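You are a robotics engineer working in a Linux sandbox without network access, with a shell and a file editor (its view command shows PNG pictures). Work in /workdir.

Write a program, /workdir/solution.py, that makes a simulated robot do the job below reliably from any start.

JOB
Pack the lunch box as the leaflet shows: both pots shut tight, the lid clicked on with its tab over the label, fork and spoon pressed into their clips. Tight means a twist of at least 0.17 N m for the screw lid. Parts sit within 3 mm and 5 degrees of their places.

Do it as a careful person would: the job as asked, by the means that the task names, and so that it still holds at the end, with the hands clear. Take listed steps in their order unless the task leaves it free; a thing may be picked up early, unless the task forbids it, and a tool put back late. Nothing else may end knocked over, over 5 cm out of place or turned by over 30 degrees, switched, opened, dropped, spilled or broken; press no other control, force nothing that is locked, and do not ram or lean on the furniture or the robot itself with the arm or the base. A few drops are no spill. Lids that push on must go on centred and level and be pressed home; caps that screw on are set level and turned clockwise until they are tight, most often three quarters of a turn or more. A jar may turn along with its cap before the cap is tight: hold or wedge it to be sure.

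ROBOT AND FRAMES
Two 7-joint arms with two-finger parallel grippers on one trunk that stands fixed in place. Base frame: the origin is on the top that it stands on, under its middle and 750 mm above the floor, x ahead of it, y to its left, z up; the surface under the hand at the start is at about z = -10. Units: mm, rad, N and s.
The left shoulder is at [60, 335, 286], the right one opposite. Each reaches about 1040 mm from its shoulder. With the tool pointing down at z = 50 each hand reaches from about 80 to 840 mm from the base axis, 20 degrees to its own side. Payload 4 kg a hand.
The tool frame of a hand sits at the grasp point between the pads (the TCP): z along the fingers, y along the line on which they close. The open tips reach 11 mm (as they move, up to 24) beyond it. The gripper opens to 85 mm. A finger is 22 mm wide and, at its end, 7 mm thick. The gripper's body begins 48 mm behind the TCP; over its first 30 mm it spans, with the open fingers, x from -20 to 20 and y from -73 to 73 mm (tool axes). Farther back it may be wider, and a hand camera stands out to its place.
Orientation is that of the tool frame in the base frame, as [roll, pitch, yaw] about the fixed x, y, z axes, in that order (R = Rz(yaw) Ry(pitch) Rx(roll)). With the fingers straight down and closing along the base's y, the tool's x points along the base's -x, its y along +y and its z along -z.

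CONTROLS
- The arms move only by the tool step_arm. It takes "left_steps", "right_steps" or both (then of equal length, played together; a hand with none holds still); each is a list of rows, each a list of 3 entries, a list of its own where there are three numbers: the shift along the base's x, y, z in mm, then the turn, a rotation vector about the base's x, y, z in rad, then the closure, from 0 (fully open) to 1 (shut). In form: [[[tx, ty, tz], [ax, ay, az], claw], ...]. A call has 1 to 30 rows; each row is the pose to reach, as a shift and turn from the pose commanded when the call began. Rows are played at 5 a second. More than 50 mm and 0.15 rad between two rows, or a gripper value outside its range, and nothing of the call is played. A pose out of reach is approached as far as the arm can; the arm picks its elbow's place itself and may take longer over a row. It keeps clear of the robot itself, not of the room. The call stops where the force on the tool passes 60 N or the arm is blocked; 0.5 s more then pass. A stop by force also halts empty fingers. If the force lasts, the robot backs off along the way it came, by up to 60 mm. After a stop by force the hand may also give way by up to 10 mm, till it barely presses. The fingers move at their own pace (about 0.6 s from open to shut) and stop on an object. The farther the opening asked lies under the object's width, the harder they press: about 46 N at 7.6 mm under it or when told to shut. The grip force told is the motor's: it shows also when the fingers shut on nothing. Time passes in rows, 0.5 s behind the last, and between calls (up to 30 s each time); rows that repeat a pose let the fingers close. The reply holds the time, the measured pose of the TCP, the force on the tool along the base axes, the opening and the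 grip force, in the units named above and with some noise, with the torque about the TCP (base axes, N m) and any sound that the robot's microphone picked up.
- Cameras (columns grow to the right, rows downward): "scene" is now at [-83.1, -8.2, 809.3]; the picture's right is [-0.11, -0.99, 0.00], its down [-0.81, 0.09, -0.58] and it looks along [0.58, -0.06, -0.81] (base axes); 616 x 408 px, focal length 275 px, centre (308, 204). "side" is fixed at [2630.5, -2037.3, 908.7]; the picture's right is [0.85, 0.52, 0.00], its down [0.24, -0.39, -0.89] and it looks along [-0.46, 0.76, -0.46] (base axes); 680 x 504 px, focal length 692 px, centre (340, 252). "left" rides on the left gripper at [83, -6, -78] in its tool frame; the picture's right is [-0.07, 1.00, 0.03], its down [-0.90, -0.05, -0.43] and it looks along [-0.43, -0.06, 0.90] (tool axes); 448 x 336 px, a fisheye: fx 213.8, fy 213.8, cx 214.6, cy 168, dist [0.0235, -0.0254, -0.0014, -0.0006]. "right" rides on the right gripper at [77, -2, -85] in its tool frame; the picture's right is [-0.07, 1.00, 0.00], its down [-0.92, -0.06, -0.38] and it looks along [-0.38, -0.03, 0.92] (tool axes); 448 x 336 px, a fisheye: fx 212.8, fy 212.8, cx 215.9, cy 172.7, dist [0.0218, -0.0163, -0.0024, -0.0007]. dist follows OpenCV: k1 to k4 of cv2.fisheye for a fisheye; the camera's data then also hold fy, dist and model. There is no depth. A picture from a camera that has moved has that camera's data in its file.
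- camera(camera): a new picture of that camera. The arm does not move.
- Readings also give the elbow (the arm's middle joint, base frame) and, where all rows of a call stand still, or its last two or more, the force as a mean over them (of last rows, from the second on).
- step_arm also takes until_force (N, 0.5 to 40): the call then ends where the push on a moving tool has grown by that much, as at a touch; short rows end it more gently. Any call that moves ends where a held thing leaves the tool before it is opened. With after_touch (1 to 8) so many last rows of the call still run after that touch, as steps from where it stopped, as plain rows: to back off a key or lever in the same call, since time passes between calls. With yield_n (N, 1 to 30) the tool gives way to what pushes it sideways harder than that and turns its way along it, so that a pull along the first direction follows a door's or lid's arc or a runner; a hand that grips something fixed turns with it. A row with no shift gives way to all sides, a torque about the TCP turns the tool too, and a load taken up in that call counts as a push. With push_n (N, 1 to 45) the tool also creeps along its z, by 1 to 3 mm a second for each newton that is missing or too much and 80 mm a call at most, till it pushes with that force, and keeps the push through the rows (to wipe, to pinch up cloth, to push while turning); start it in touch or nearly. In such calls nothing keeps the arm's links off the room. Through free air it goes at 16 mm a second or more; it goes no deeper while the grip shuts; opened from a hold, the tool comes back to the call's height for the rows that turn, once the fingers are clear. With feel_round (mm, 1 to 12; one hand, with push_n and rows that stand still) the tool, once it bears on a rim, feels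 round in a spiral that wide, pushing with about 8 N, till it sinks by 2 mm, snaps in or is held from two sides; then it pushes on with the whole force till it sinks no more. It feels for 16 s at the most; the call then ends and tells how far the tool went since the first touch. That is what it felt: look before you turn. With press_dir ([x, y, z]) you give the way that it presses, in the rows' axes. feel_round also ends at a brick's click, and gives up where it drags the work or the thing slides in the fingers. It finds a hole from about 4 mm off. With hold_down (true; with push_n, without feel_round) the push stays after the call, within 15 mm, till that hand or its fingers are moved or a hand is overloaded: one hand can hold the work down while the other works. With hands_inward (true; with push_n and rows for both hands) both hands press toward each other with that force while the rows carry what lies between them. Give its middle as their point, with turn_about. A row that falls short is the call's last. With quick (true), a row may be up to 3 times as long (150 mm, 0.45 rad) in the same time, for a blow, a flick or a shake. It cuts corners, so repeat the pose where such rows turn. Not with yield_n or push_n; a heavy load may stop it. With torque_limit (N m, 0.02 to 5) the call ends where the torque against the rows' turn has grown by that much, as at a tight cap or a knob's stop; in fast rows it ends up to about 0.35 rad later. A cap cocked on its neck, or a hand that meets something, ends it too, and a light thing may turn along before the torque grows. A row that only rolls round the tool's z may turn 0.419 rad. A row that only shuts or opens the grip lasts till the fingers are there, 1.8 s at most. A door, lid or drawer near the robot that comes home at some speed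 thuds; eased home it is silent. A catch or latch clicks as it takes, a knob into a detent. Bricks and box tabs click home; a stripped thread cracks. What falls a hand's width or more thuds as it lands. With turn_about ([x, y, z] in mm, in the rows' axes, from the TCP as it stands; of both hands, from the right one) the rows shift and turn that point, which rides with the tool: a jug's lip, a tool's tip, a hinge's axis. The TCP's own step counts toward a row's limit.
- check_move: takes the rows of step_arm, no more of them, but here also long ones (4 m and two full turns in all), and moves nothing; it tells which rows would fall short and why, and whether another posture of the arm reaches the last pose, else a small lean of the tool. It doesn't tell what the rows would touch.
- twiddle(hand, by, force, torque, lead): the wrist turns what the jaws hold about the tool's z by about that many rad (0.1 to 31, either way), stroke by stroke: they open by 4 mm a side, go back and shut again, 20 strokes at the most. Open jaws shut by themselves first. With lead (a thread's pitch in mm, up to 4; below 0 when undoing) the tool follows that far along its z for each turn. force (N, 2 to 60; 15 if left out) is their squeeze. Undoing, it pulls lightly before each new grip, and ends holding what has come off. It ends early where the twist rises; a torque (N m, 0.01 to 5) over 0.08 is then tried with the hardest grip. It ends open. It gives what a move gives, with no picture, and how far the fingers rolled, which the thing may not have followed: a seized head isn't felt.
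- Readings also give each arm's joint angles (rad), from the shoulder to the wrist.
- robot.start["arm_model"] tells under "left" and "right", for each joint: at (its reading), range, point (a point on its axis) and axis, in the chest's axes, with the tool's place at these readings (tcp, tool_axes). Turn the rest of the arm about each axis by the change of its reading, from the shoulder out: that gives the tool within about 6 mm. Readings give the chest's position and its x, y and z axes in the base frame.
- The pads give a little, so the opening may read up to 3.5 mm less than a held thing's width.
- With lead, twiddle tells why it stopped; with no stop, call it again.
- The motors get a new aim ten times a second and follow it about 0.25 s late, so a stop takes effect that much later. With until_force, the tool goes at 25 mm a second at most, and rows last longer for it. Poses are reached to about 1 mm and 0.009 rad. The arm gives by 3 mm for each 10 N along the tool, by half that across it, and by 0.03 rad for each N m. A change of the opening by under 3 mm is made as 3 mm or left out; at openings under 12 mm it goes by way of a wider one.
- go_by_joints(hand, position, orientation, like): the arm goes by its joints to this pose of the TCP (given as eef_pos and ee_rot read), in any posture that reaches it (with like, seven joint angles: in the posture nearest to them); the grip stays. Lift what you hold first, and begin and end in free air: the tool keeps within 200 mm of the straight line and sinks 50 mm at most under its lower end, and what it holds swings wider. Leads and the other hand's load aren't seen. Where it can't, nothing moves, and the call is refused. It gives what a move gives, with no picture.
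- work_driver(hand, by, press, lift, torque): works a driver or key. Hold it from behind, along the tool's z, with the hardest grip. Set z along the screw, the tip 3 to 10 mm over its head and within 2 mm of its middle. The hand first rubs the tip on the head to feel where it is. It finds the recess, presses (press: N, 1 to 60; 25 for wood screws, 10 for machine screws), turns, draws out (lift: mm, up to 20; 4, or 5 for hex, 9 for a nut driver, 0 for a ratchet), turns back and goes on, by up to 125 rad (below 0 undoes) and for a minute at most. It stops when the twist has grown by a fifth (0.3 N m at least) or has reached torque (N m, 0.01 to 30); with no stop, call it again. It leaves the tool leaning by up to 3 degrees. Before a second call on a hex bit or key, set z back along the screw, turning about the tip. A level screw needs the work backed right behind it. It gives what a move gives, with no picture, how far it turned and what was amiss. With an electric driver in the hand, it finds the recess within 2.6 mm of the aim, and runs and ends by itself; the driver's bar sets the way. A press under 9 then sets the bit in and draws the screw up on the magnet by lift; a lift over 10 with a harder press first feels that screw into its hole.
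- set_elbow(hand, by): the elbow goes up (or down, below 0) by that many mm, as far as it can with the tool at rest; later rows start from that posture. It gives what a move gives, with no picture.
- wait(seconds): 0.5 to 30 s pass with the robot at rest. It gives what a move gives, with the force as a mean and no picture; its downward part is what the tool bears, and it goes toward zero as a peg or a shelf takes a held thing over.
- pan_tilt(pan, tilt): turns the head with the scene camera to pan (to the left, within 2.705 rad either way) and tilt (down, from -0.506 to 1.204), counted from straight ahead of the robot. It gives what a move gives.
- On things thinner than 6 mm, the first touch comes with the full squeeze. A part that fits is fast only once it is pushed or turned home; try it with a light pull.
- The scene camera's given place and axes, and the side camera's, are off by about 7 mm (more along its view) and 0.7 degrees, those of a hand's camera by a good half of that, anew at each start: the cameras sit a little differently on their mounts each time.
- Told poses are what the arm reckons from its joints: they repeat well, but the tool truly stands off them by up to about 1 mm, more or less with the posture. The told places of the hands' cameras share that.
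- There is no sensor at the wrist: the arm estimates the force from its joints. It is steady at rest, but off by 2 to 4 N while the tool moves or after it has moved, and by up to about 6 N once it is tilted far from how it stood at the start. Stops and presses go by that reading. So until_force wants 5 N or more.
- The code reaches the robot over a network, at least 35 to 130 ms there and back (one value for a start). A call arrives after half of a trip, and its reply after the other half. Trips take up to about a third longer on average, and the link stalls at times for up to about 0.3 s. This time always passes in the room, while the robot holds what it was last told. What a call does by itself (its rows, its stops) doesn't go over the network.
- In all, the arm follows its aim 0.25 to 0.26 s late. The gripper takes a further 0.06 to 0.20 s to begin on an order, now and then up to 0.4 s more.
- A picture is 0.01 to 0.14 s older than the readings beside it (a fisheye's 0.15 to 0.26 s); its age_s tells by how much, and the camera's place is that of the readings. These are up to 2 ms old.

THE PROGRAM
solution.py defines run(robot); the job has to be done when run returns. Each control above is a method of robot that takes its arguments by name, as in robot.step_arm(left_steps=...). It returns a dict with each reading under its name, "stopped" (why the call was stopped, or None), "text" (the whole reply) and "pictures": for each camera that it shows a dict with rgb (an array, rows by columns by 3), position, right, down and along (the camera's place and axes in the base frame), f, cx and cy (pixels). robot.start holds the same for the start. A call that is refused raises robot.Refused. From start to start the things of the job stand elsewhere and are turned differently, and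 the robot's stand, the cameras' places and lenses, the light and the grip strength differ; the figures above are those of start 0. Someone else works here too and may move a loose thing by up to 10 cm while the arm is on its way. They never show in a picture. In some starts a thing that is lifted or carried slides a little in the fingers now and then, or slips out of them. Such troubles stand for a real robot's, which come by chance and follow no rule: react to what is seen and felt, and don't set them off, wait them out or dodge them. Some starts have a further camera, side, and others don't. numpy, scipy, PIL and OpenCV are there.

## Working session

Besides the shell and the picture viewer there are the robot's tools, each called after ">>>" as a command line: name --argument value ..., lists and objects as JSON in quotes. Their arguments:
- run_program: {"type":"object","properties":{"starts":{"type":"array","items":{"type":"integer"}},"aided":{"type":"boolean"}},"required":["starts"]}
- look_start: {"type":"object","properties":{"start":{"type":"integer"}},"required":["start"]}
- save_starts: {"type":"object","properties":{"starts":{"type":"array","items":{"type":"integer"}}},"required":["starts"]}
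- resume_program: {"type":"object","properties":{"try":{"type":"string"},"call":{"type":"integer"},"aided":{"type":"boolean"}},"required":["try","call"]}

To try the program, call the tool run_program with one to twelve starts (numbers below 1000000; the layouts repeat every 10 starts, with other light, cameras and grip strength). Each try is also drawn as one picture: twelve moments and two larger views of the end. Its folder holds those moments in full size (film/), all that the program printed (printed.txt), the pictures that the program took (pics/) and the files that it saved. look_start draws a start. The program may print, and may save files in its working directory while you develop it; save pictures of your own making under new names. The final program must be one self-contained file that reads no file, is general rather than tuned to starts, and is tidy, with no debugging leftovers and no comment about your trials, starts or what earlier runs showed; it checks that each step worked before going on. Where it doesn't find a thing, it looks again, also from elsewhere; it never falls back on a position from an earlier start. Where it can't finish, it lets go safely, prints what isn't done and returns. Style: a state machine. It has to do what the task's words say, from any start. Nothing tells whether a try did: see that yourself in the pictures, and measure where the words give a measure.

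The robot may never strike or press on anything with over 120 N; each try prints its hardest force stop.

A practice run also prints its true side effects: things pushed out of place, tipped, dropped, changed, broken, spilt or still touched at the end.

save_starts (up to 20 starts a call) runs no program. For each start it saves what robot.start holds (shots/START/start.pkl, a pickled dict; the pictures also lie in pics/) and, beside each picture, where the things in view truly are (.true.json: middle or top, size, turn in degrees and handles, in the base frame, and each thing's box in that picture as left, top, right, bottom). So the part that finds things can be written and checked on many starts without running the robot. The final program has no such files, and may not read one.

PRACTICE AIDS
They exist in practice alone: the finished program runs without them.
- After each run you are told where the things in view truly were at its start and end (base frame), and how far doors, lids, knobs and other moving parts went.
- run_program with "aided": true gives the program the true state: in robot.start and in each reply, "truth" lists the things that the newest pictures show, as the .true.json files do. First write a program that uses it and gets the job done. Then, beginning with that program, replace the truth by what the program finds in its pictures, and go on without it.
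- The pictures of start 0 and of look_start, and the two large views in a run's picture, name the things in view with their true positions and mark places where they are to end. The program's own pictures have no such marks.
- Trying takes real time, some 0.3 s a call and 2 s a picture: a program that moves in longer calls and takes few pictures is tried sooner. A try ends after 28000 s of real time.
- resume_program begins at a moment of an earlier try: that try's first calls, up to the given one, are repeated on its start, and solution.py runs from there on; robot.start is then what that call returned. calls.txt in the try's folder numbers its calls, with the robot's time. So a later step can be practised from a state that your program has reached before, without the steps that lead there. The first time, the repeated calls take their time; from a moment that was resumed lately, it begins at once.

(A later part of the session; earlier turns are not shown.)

View /workdir/tmp/ov0.png

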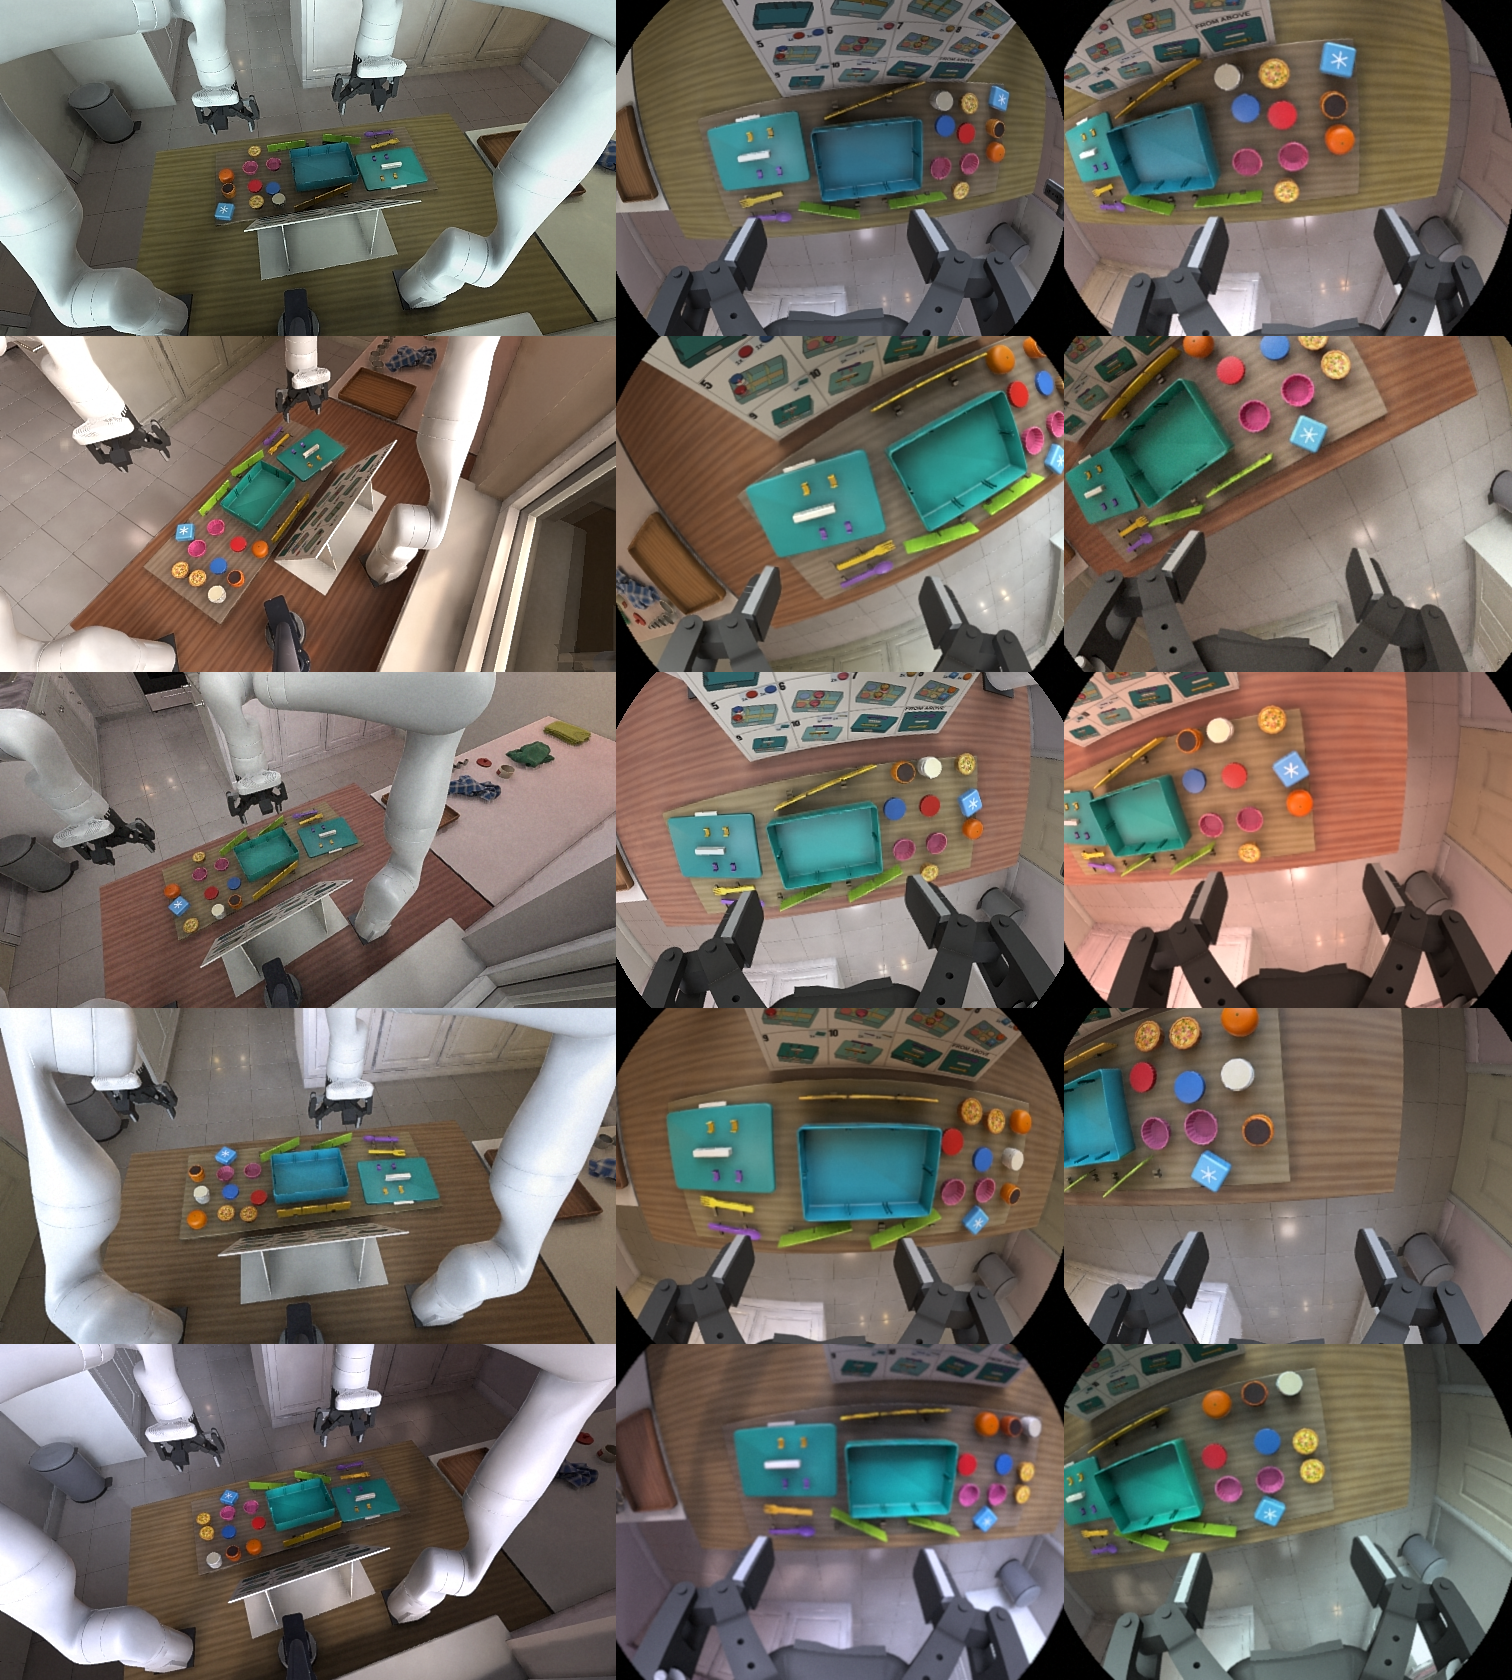

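View /workdir/tmp/ov1.png

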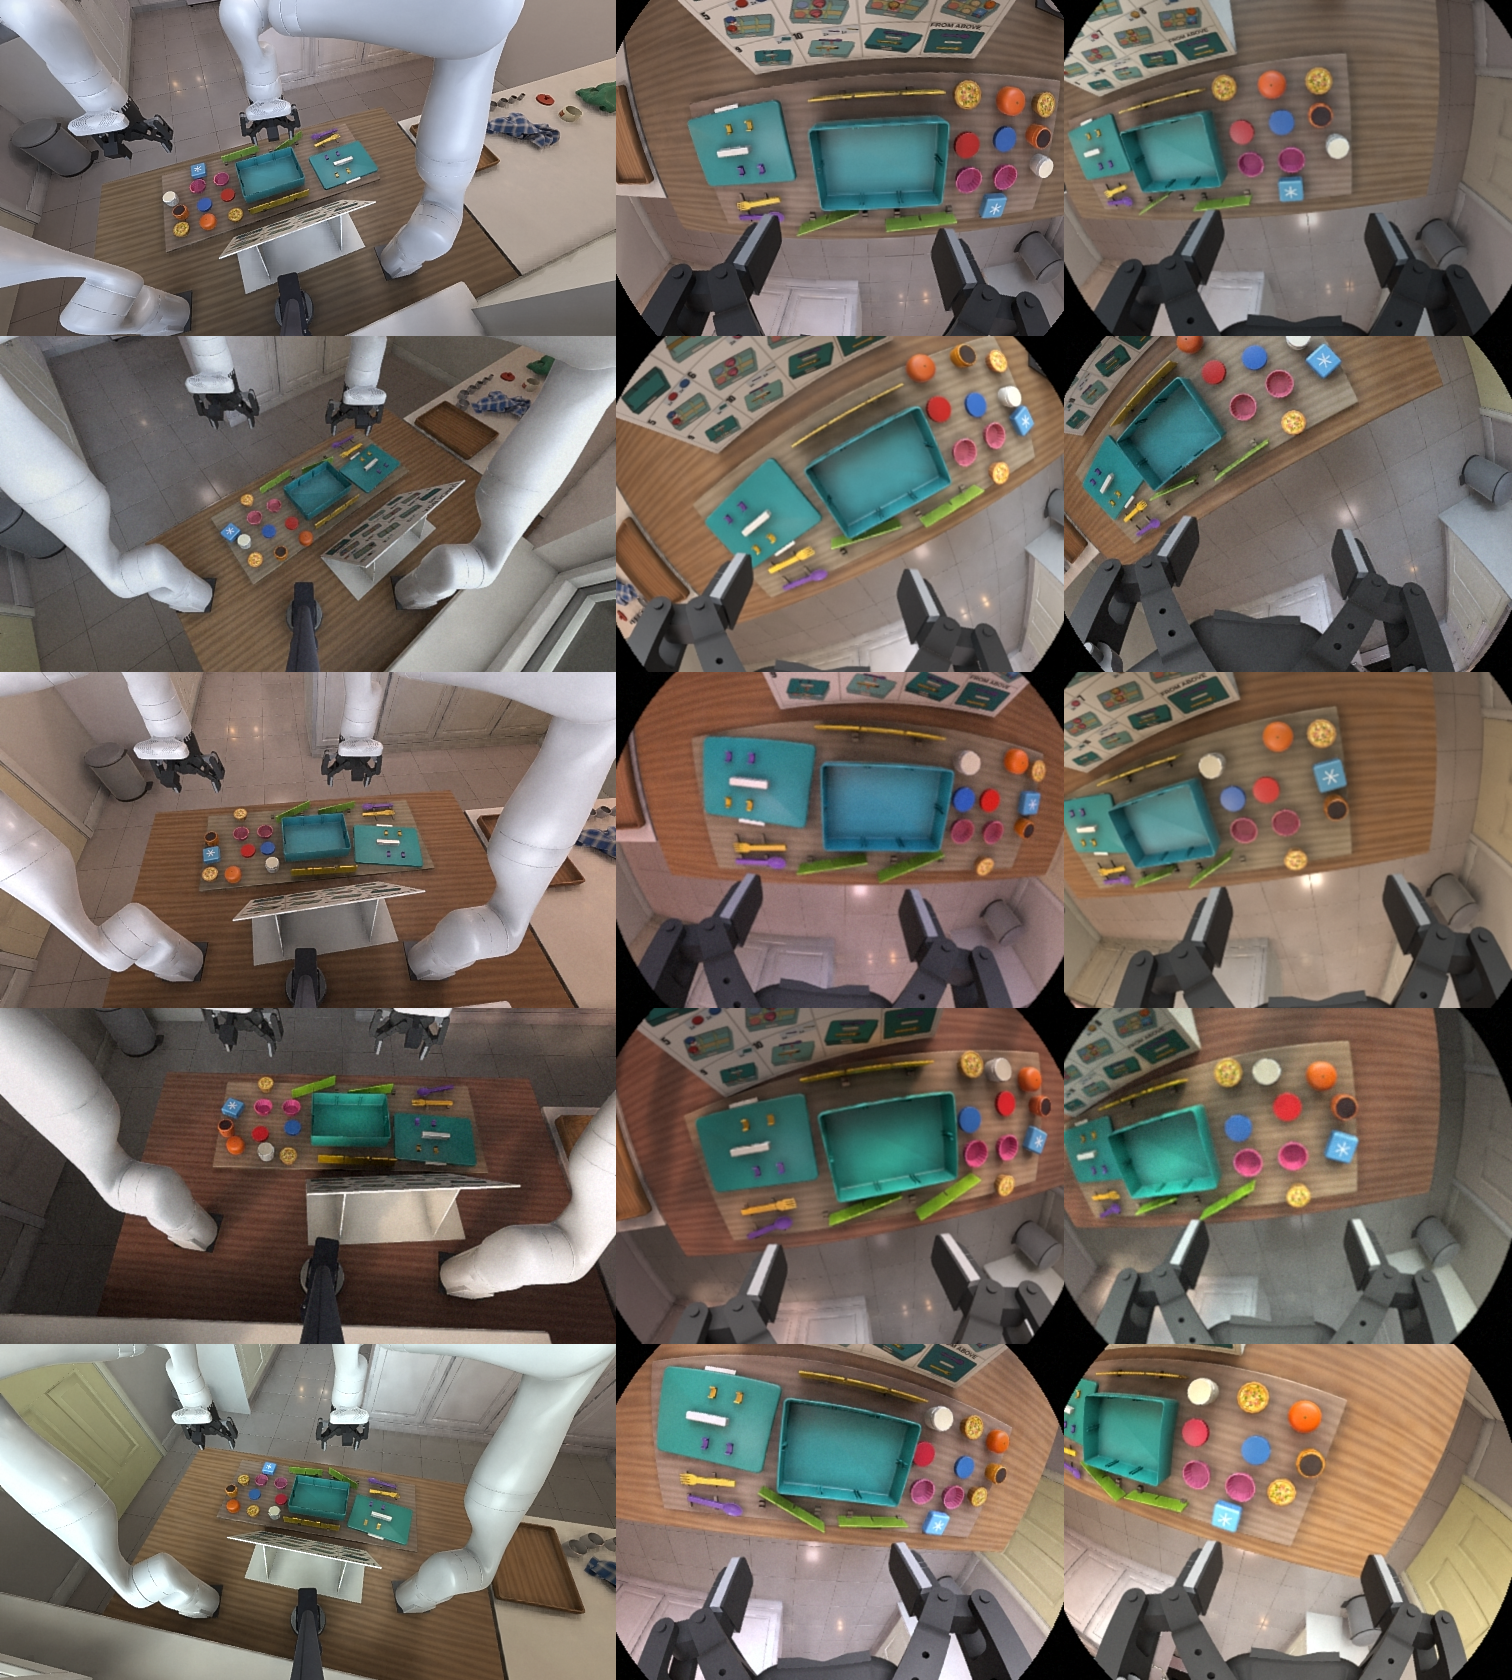

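```bash
cd /workdir; cat > explib.py <<'EOF'
import numpy as np, pickle, time
from scipy.spatial.transform import Rotation as Rot
R0=np.diag([-1.,1,-1])
def Rz(a): return Rot.from_rotvec([0,0,a]).as_matrix()
def Ry(a): return Rot.from_rotvec([0,a,0]).as_matrix()
def Rx(a): return Rot.from_rotvec([a,0,0]).as_matrix()
def ori(psi,tilt=0): return Rz(psi)@R0@Ry(tilt)
class Arm:
    def __init__(s,robot,h):
        s.r=robot;s.h=h;s.last=robot.start
        s.sync(robot.start); s.claw=max(0,1-robot.start[h+'_finger_gap']/85)
    def sync(s,o):
        s.p=np.array(o[s.h+'_eef_pos'],float); s.R=Rot.from_euler('xyz',o[s.h+'_ee_rot']).as_matrix()
    def go(s,p=None,R=None,claw=None,step=40,hold=0,**kw):
        p=s.p if p is None else np.array(p,float); R=s.R if R is None else R
        claw=s.claw if claw is None else claw
        d=p-s.p; rv=Rot.from_matrix(R@s.R.T).as_rotvec()
        n=int(max(1,np.ceil(np.linalg.norm(d)/step),np.ceil(np.linalg.norm(rv)/0.14)))
        rows=[[list(d*(i+1)/n),list(rv*(i+1)/n),claw] for i in range(n)]
        rows+=[rows[-1]]*hold
        o=s.r.step_arm(**{s.h+'_steps':rows},**kw)
        s.p=p;s.R=R;s.claw=claw;s.last=o
        if o['stopped']: print('STOP',o['stopped']); s.sync(o)
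        return o
LOG=[]
def shot(robot,c,tag):
    o=robot.camera(camera=c)
    LOG.append((tag,c,o))
    return o
def dump(): pickle.dump(LOG,open('log.pkl','wb'))
EOF
cat explib.py > solution.py; cat >> solution.py <<'EOF'
def run(robot):
    print(robot.start.get('truth'))
    L=Arm(robot,'left');R=Arm(robot,'right')
    L.go([450,350,300])
    R.go([520,-120,300],ori(-1.5))
    o=R.go([520,-120,260],ori(-np.pi))
    print(o['text'], o.keys(), o['pictures'].keys())
    o=shot(robot,'right','a');print(o['text'],o.keys())
    for y in (-230,-120,-10):
        for z,x in ((280,330),(190,360),(100,390)):
            o=R.go([x,y,z],ori(-np.pi,-0.6))
            print(o['right_eef_pos'],o['right_joint angles'])
            shot(robot,'right',f'leaf{y}_{z}')
    o=R.go([450,-120,180],ori(-np.pi,-0.6))
    shot(robot,'right',f'leaf')
    dump()
EOF
```

```text
(no output)
```

>>> run_program --starts '[0]' --aided true

```text
start 0: the program ran to its end; ended at 25 s after 24 calls; force stops 0; side effects: none; picture: runs/002_start0/film.png
truly, at the start (base frame, mm): long divider middle [362.0, -115.0, 21.0], turned -71.0 degrees; short divider middle [607.0, -220.0, 21.0], turned 76.0 degrees; short divider middle [596.0, -10.0, 21.0], turned -85.0 degrees; dip pot middle [364.0, 30.0, 19.0], turned 94.0 degrees; raisin pot middle [422.0, 194.0, 19.0], turned -100.0 degrees; baking cup middle [517.0, 42.0, 13.0], turned 94.0 degrees; mini quiche middle [580.0, 109.0, 15.0], turned -102.0 degrees; baking cup middle [511.0, 125.0, 13.0], turned 94.0 degrees; mini quiche middle [368.0, 102.0, 15.0], turned -149.0 degrees; clementine middle [483.0, 206.0, 21.0], turned 29.0 degrees; ice pack middle [349.0, 205.0, 14.0], turned -12.0 degrees; snap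 lid middle [422.0, 49.0, 7.0], turned -153.0 degrees; screw lid middle [438.0, 110.0, 7.0], turned 60.0 degrees; lunch box lid middle [460.0, -374.0, 16.0], turned -86.0 degrees; lunch fork middle [574.0, -384.0, 13.0], turned -76.0 degrees; lunch spoon middle [628.0, -373.0, 13.0], turned 94.0 degrees
truly, at the end (base frame, mm): long divider middle [362.0, -115.0, 21.0], turned -71.0 degrees; short divider middle [607.0, -220.0, 21.0], turned 76.0 degrees; short divider middle [596.0, -10.0, 21.0], turned -85.0 degrees; dip pot middle [364.0, 30.0, 19.0], turned 94.0 degrees; raisin pot middle [422.0, 194.0, 19.0], turned -100.0 degrees; baking cup middle [517.0, 42.0, 13.0], turned 94.0 degrees; mini quiche middle [580.0, 109.0, 15.0], turned -102.0 degrees; baking cup middle [511.0, 125.0, 13.0], turned 94.0 degrees; mini quiche middle [368.0, 102.0, 15.0], turned -149.0 degrees; clementine middle [483.0, 206.0, 21.0], turned 29.0 degrees; ice pack middle [349.0, 205.0, 14.0], turned -12.0 degrees; snap lid middle [422.0, 49.0, 7.0], turned -153.0 degrees; screw lid middle [438.0, 110.0, 7.0], turned 60.0 degrees; lunch box lid middle [460.0, -374.0, 16.0], turned -86.0 degrees; lunch fork middle [574.0, -384.0, 13.0], turned -76.0 degrees; lunch spoon middle [628.0, -373.0, 13.0], turned 94.0 degrees
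e': [48.0, 48.0, 11.0], 'yaw': 60.0, 'tilt': 0, 'foot_top_z': [2.0, 13.0]}, {'name': 'lunch box lid', 'centre': [460.0, -374.0, 16.0], 'size': [223.0, 164.0, 28.0], 'yaw': -86.0, 'tilt': 0, 'foot_top_z': [2.0, 30.0]}, {'name': 'lunch fork', 'centre': [574.0, -384.0, 13.0], 'size': [120.0, 21.0, 8.0], 'yaw': -76.0, 'tilt': 2, 'foot_top_z': [6.0, 19.0]}, {'name': 'lunch spoon', 'centre': [628.0, -373.0, 13.0], 'size': [119.0, 28.0, 8.0], 'yaw': 94.0, 'tilt': 0, 'foot_top_z': [9.0, 17.0]}]
time: 8.3
left_eef_pos: [450.2, 349.0, 300.1]
left_ee_rot: [-3.141, 0.002, 3.141]
left_ft_force: [-0.5, -0.1, 0.5]
left_wrist_torque: [-0.09, 0.08, 0.07]
left_finger_gap: 85.1
left_finger_force: 0.0
left_joint angles: [-0.497, 0.26, -0.574, 1.627, 0.147, 1.297, 3.042]
left_elbow: [148.9, 385.9, 693.1]
right_eef_pos: [519.6, -120.1, 260.3]
right_ee_rot: [-3.141, 0.0, -0.004]
right_ft_force: [-0.3, 0.4, -0.9]
right_wrist_torque: [0.03, 0.07, -0.14]
right_finger_gap: 85.1
right_finger_force: 0.0
right_joint angles: [0.26, 0.522, -0.278, 1.335, 0.141, 1.304, -0.543]
right_elbow: [263.0, -281.9, 652.1]
right joints allow a turn about the tool's z of: [2.793, -4.189]
chest position: [0.0, 0.0, 285.9]
chest axes: [[1.0, 0.0, 0.0], [0.0, 1.0, 0.0], [0.0, 0.0, 1.0]]
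head pan, tilt: [-0.106, 0.951] dict_keys(['stopped', 'text', 'time', 'left_eef_pos', 'left_ee_rot', 'left_ft_force', 'left_wrist_torque', 'left_finger_gap', 'left_finger_force', 'left_joint angles', 'left_elbow', 'right_eef_pos', 'right_ee_rot', 'right_ft_force', 'right_wrist_torque', 'right_finger_gap', 'right_finger_force', 'right_joint angles', 'right_elbow', "right joints allow a turn about the tool's z of", 'chest position', 'chest axes', 'head pan, tilt', 'truth', 'pictures']) dict_keys([])
taken dict_keys(['stopped', 'text', 'taken', 'truth', 'pictures'])
[329.8, -230.0, 280.4] [0.019, 0.438, -0.291, 1.587, -0.058, 1.703, -0.316]
[359.6, -230.4, 189.2] [0.037, 0.613, -0.264, 1.621, -0.016, 1.504, -0.297]
[390.1, -230.5, 99.9] [0.038, 0.808, -0.255, 1.588, 0.033, 1.346, -0.291]
[329.3, -120.3, 280.1] [0.23, 0.522, -0.337, 1.459, -0.141, 1.698, -0.552]
[359.8, -120.0, 189.3] [0.234, 0.686, -0.304, 1.489, -0.096, 1.522, -0.496]
[389.6, -120.1, 99.6] [0.241, 0.864, -0.269, 1.461, -0.058, 1.377, -0.45]
[329.1, -10.2, 280.5] [0.435, 0.654, -0.356, 1.23, -0.19, 1.73, -0.757]
[360.3, -10.4, 189.9] [0.422, 0.799, -0.325, 1.264, -0.147, 1.58, -0.675]
[390.0, -9.9, 99.8] [0.421, 0.967, -0.291, 1.229, -0.112, 1.461, -0.611]
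```

```bash
cd /workdir; ls runs/002_start0 runs/002_start0/pics; cat runs/002_start0/calls.txt | cut -c1-150; cat > tmp/mont.py <<'EOF'
import sys,glob,numpy as np,cv2
def mont(ims,cols,out,scale=1):
    ims=[cv2.resize(i,None,fx=scale,fy=scale,interpolation=cv2.INTER_CUBIC) if scale!=1 else i for i in ims]
    h=max(i.shape[0] for i in ims);w=max(i.shape[1] for i in ims)
    rows=(len(ims)+cols-1)//cols
    M=np.zeros((rows*h,cols*w,3),np.uint8)
    for k,i in enumerate(ims):
        M[k//cols*h:k//cols*h+i.shape[0],k%cols*w:k%cols*w+i.shape[1]]=i
    cv2.imwrite(out,M)
if __name__=='__main__':
    cols=int(sys.argv[1]);scale=float(sys.argv[2]);rot=int(sys.argv[3])
    ims=[]
    for f in sys.argv[4:]:
        i=cv2.imread(f)
        if rot:i=np.ascontiguousarray(i[::-1,::-1])
        cv2.putText(i,f.split('/')[-1][:-4],(2,12),0,0.4,(0,255,255))
        ims.append(i)
    mont(ims,cols,'/workdir/tmp/m.png',scale)
EOF
python3 tmp/mont.py 3 1.2 1 runs/002_start0/pics/*right.png
```

```text
runs/002_start0:
calls.txt
film
film.png
log.pkl
pics
printed.txt
solution.py

runs/002_start0/pics:
000_left.json
000_left.png
000_right.json
000_right.png
000_scene.json
000_scene.png
000_side.json
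000_side.png
005_right.json
005_right.png
008_right.json
008_right.png
010_right.json
010_right.png
012_right.json
012_right.png
014_right.json
014_right.png
017_right.json
017_right.png
019_right.json
019_right.png
021_right.json
021_right.png
023_right.json
023_right.png
026_right.json
026_right.png
028_right.json
028_right.png
1 2.5 s step_arm
2 5.3 s step_arm
3 8.3 s step_arm
4 8.4 s camera
5 10.4 s step_arm
6 10.5 s camera
7 11.7 s step_arm
8 11.8 s camera
9 13.1 s step_arm
10 13.3 s camera
11 15.2 s step_arm
12 15.3 s camera
13 16.6 s step_arm
14 16.6 s camera
15 18.0 s step_arm
16 18.1 s camera
17 20.0 s step_arm
18 20.1 s camera
19 21.3 s step_arm
20 21.4 s camera
21 22.6 s step_arm
22 22.7 s camera
23 24.9 s step_arm
24 25.0 s camera
```

View /workdir/tmp/m.png

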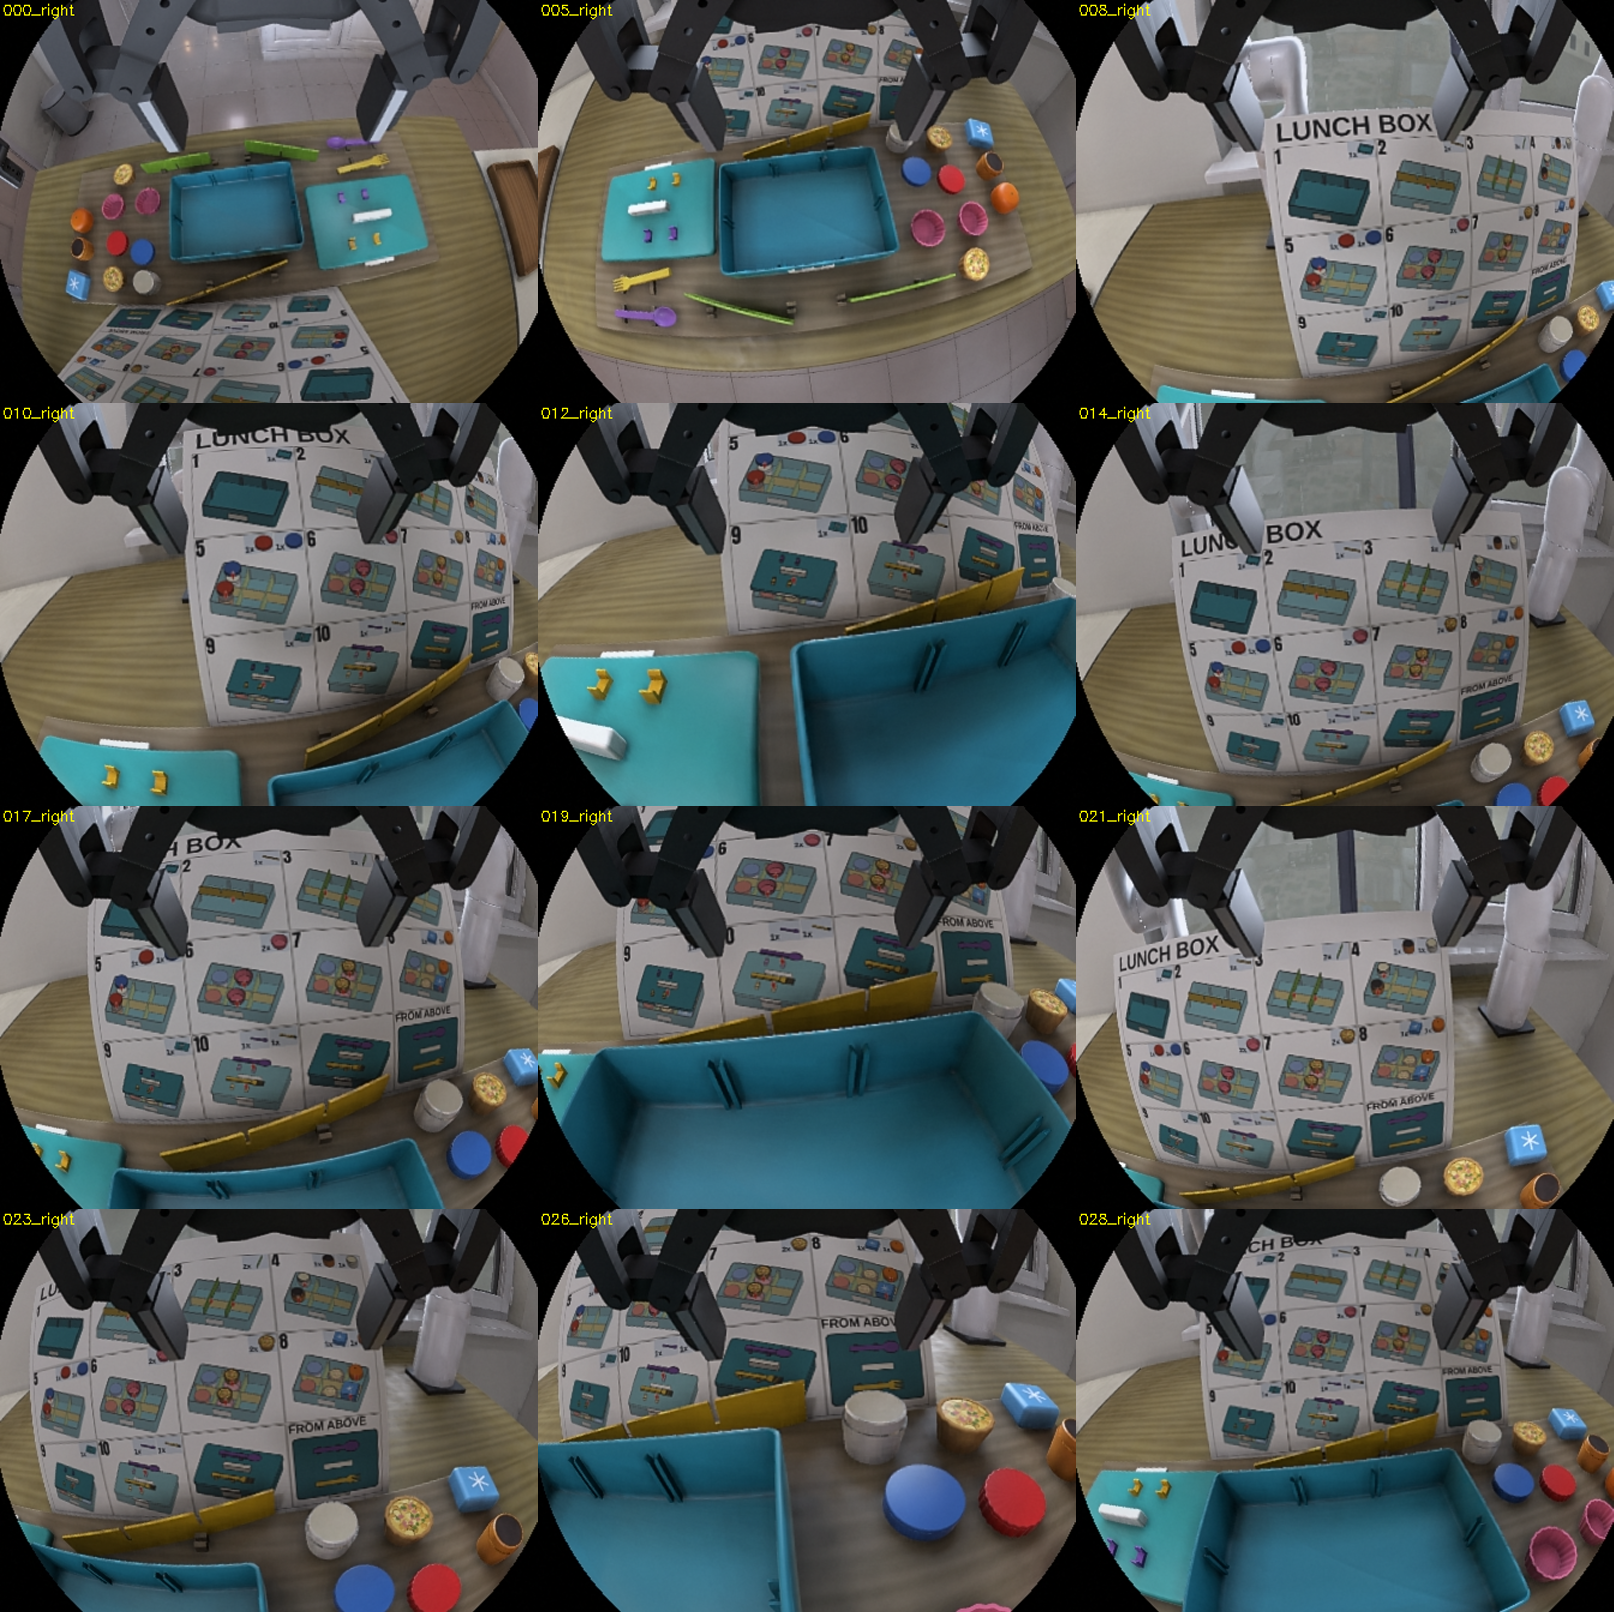

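```bash
cd /workdir; cat > tmp/geo.py <<'EOF'
import numpy as np, cv2, json, pickle, glob
def load(f):
    f=f[:-4] if f.endswith('.png') else f
    p=json.load(open(f+'.json')); 
    for k in ('position','right','down','along'): p[k]=np.array(p[k],float)
    p['rgb']=cv2.imread(f+'.png')[:,:,::-1].copy(); return p
def axes(p): return np.array([p['right'],p['down'],p['along']],float)
def project(p,P):
    c=(np.asarray(P,float)-p['position'])@axes(p).T
    if p.get('model')=='fisheye':
        r=np.hypot(c[...,0],c[...,1])+1e-9; th=np.arctan2(r,c[...,2]); k=p['dist'];t2=th*th
        d=th*(1+t2*(k[0]+t2*(k[1]+t2*(k[2]+t2*k[3]))))
        return np.stack([p['cx']+p['f']*d*c[...,0]/r,p['cy']+p['fy']*d*c[...,1]/r],-1)
    return np.stack([p['cx']+p['f']*c[...,0]/c[...,2],p['cy']+p['f']*c[...,1]/c[...,2]],-1)
def rays(p,uv):
    uv=np.asarray(uv,float)
    x=(uv[...,0]-p['cx'])/p['f'];y=(uv[...,1]-p['cy'])/p.get('fy',p['f'])
    if p.get('model')=='fisheye':
        d=np.hypot(x,y)+1e-12;th=d.copy();k=p['dist']
        for _ in range(12):
            t2=th*th;th=d/(1+t2*(k[0]+t2*(k[1]+t2*(k[2]+t2*k[3]))))
        c=np.stack([np.sin(th)*x/d,np.sin(th)*y/d,np.cos(th)],-1)
    else:
        c=np.stack([x,y,np.ones_like(x)],-1);c/=np.linalg.norm(c,axis=-1,keepdims=True)
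    return c@axes(p)
def tri(obs):
    A=np.zeros((3,3));b=np.zeros(3)
    for p,uv in obs:
        d=rays(p,uv);M=np.eye(3)-np.outer(d,d);A+=M;b+=M@p['position']
    X=np.linalg.solve(A,b)
    return X,[np.round(project(p,X)-uv,1) for p,uv in obs]
def onz(p,uv,z):
    d=rays(p,uv);return p['position']+d*((z-p['position'][2])/d[...,2])[...,None]
def rect(p,o,u,v,w,h,res):
    a=np.arange(int(w/res))*res;b=np.arange(int(h/res))*res
    P=np.array(o,float)+a[None,:,None]*np.array(u,float)+b[:,None,None]*np.array(v,float)
    uv=project(p,P).astype(np.float32)
    return cv2.remap(p['rgb'],uv[...,0],uv[...,1],cv2.INTER_CUBIC)
def save(im,f='/workdir/tmp/m.png'): cv2.imwrite(f,im[:,:,::-1])
def mont(ims,cols,out='/workdir/tmp/m.png',scale=1):
    ims=[cv2.resize(i,None,fx=scale,fy=scale,interpolation=cv2.INTER_CUBIC) if scale!=1 else i for i in ims]
    h=max(i.shape[0] for i in ims);w=max(i.shape[1] for i in ims)
    rows=(len(ims)+cols-1)//cols
    M=np.zeros((rows*h,cols*w,3),np.uint8)
    for k,i in enumerate(ims):
        M[k//cols*h:k//cols*h+i.shape[0],k%cols*w:k%cols*w+i.shape[1]]=i
    save(M,out)
EOF
cd tmp; python3 -c "
from geo import *
D='../runs/002_start0/pics/'
def o(n,idx,x,y):
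    x=(x-idx%3*538)/1.2;y=(y-idx//3*403)/1.2
    return load(D+n+'_right'),np.array([447-x,335-y])
TL=tri([o('008',2,1262,116),o('014',5,1172,535),o('021',8,1114,955)]);print(TL)
TR=tri([o('008',2,1572,122),o('014',5,1520,515),o('021',8,1445,910)]);print(TR)
BL=tri([o('008',2,1307,376),o('014',5,1217,772),o('010',3,208,725),o('012',4,728,634)]);print(BL)
BR=tri([o('008',2,1570,309),o('014',5,1520,727),o('021',8,1447,1147),o('023',9,384,1487)]);print(BR)
"
```

```text
(array([ 203.82291964, -304.18767936,  247.6139541 ]), [array([-0.2, -1.1]), array([-0.1, -0.5]), array([0.3, 1.2])])
(array([178.55480586, 105.02681247, 241.52035853]), [array([0.1, 2.7]), array([-0.8, -0. ]), array([ 0.6, -3.6])])
(array([ 352.81334404, -292.97574655,    2.77991344]), [array([ 3.3, -1.2]), array([-1.4, -0.5]), array([-1.9,  0.8]), array([-0.5,  1.4])])
(array([330.39931097,  99.84068012,  10.30455436]), [array([-0.5,  5. ]), array([0.3, 0.1]), array([ 0.3, -3.4]), array([ 0.5, -3.7])])
```

```bash
cd /workdir/tmp; python3 -c "
from geo import *
D='../runs/002_start0/pics/'
T=json.load(open('../shots/0/pics/000_scene.true.json'))['things']
ims=[]
for n in ['000','005','014','023','026','019']:
    p=load(D+n+'_right');print(p['position'],p['along']);im=cv2.resize(p['rgb'],None,fx=1.5,fy=1.5)
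    for t in T:
        c=np.array(t['centre']);c[2]=t['foot_top_z'][1]
        a=np.radians(t['yaw']);d=np.array([np.cos(a),np.sin(a),0])*t['size'][0]/2
        for q in ([c] if t['size'][0]<60 else [c-d,c+d]):
            uv=(project(p,q)+.5)*1.5-.5;cv2.circle(im,tuple(np.round(uv).astype(int)),2,(255,0,255),-1)
    ims.append(im[::-1,::-1])
mont(ims,2)
"
```

```text
[ 338.6 -199.5  439.6] [ 0.3868 -0.0313 -0.9216]
[ 596.3 -118.4  346.3] [-0.3803  0.0299 -0.9244]
[ 441.4 -118.9  308.1] [-0.8339  0.0306 -0.5511]
[472.4  -9.2 217.5] [-0.8369  0.0303 -0.5466]
[501.8  -8.7 127.2] [-0.8369  0.0302 -0.5467]
[ 501.5 -118.9  127.4] [-0.835   0.0309 -0.5495]
```

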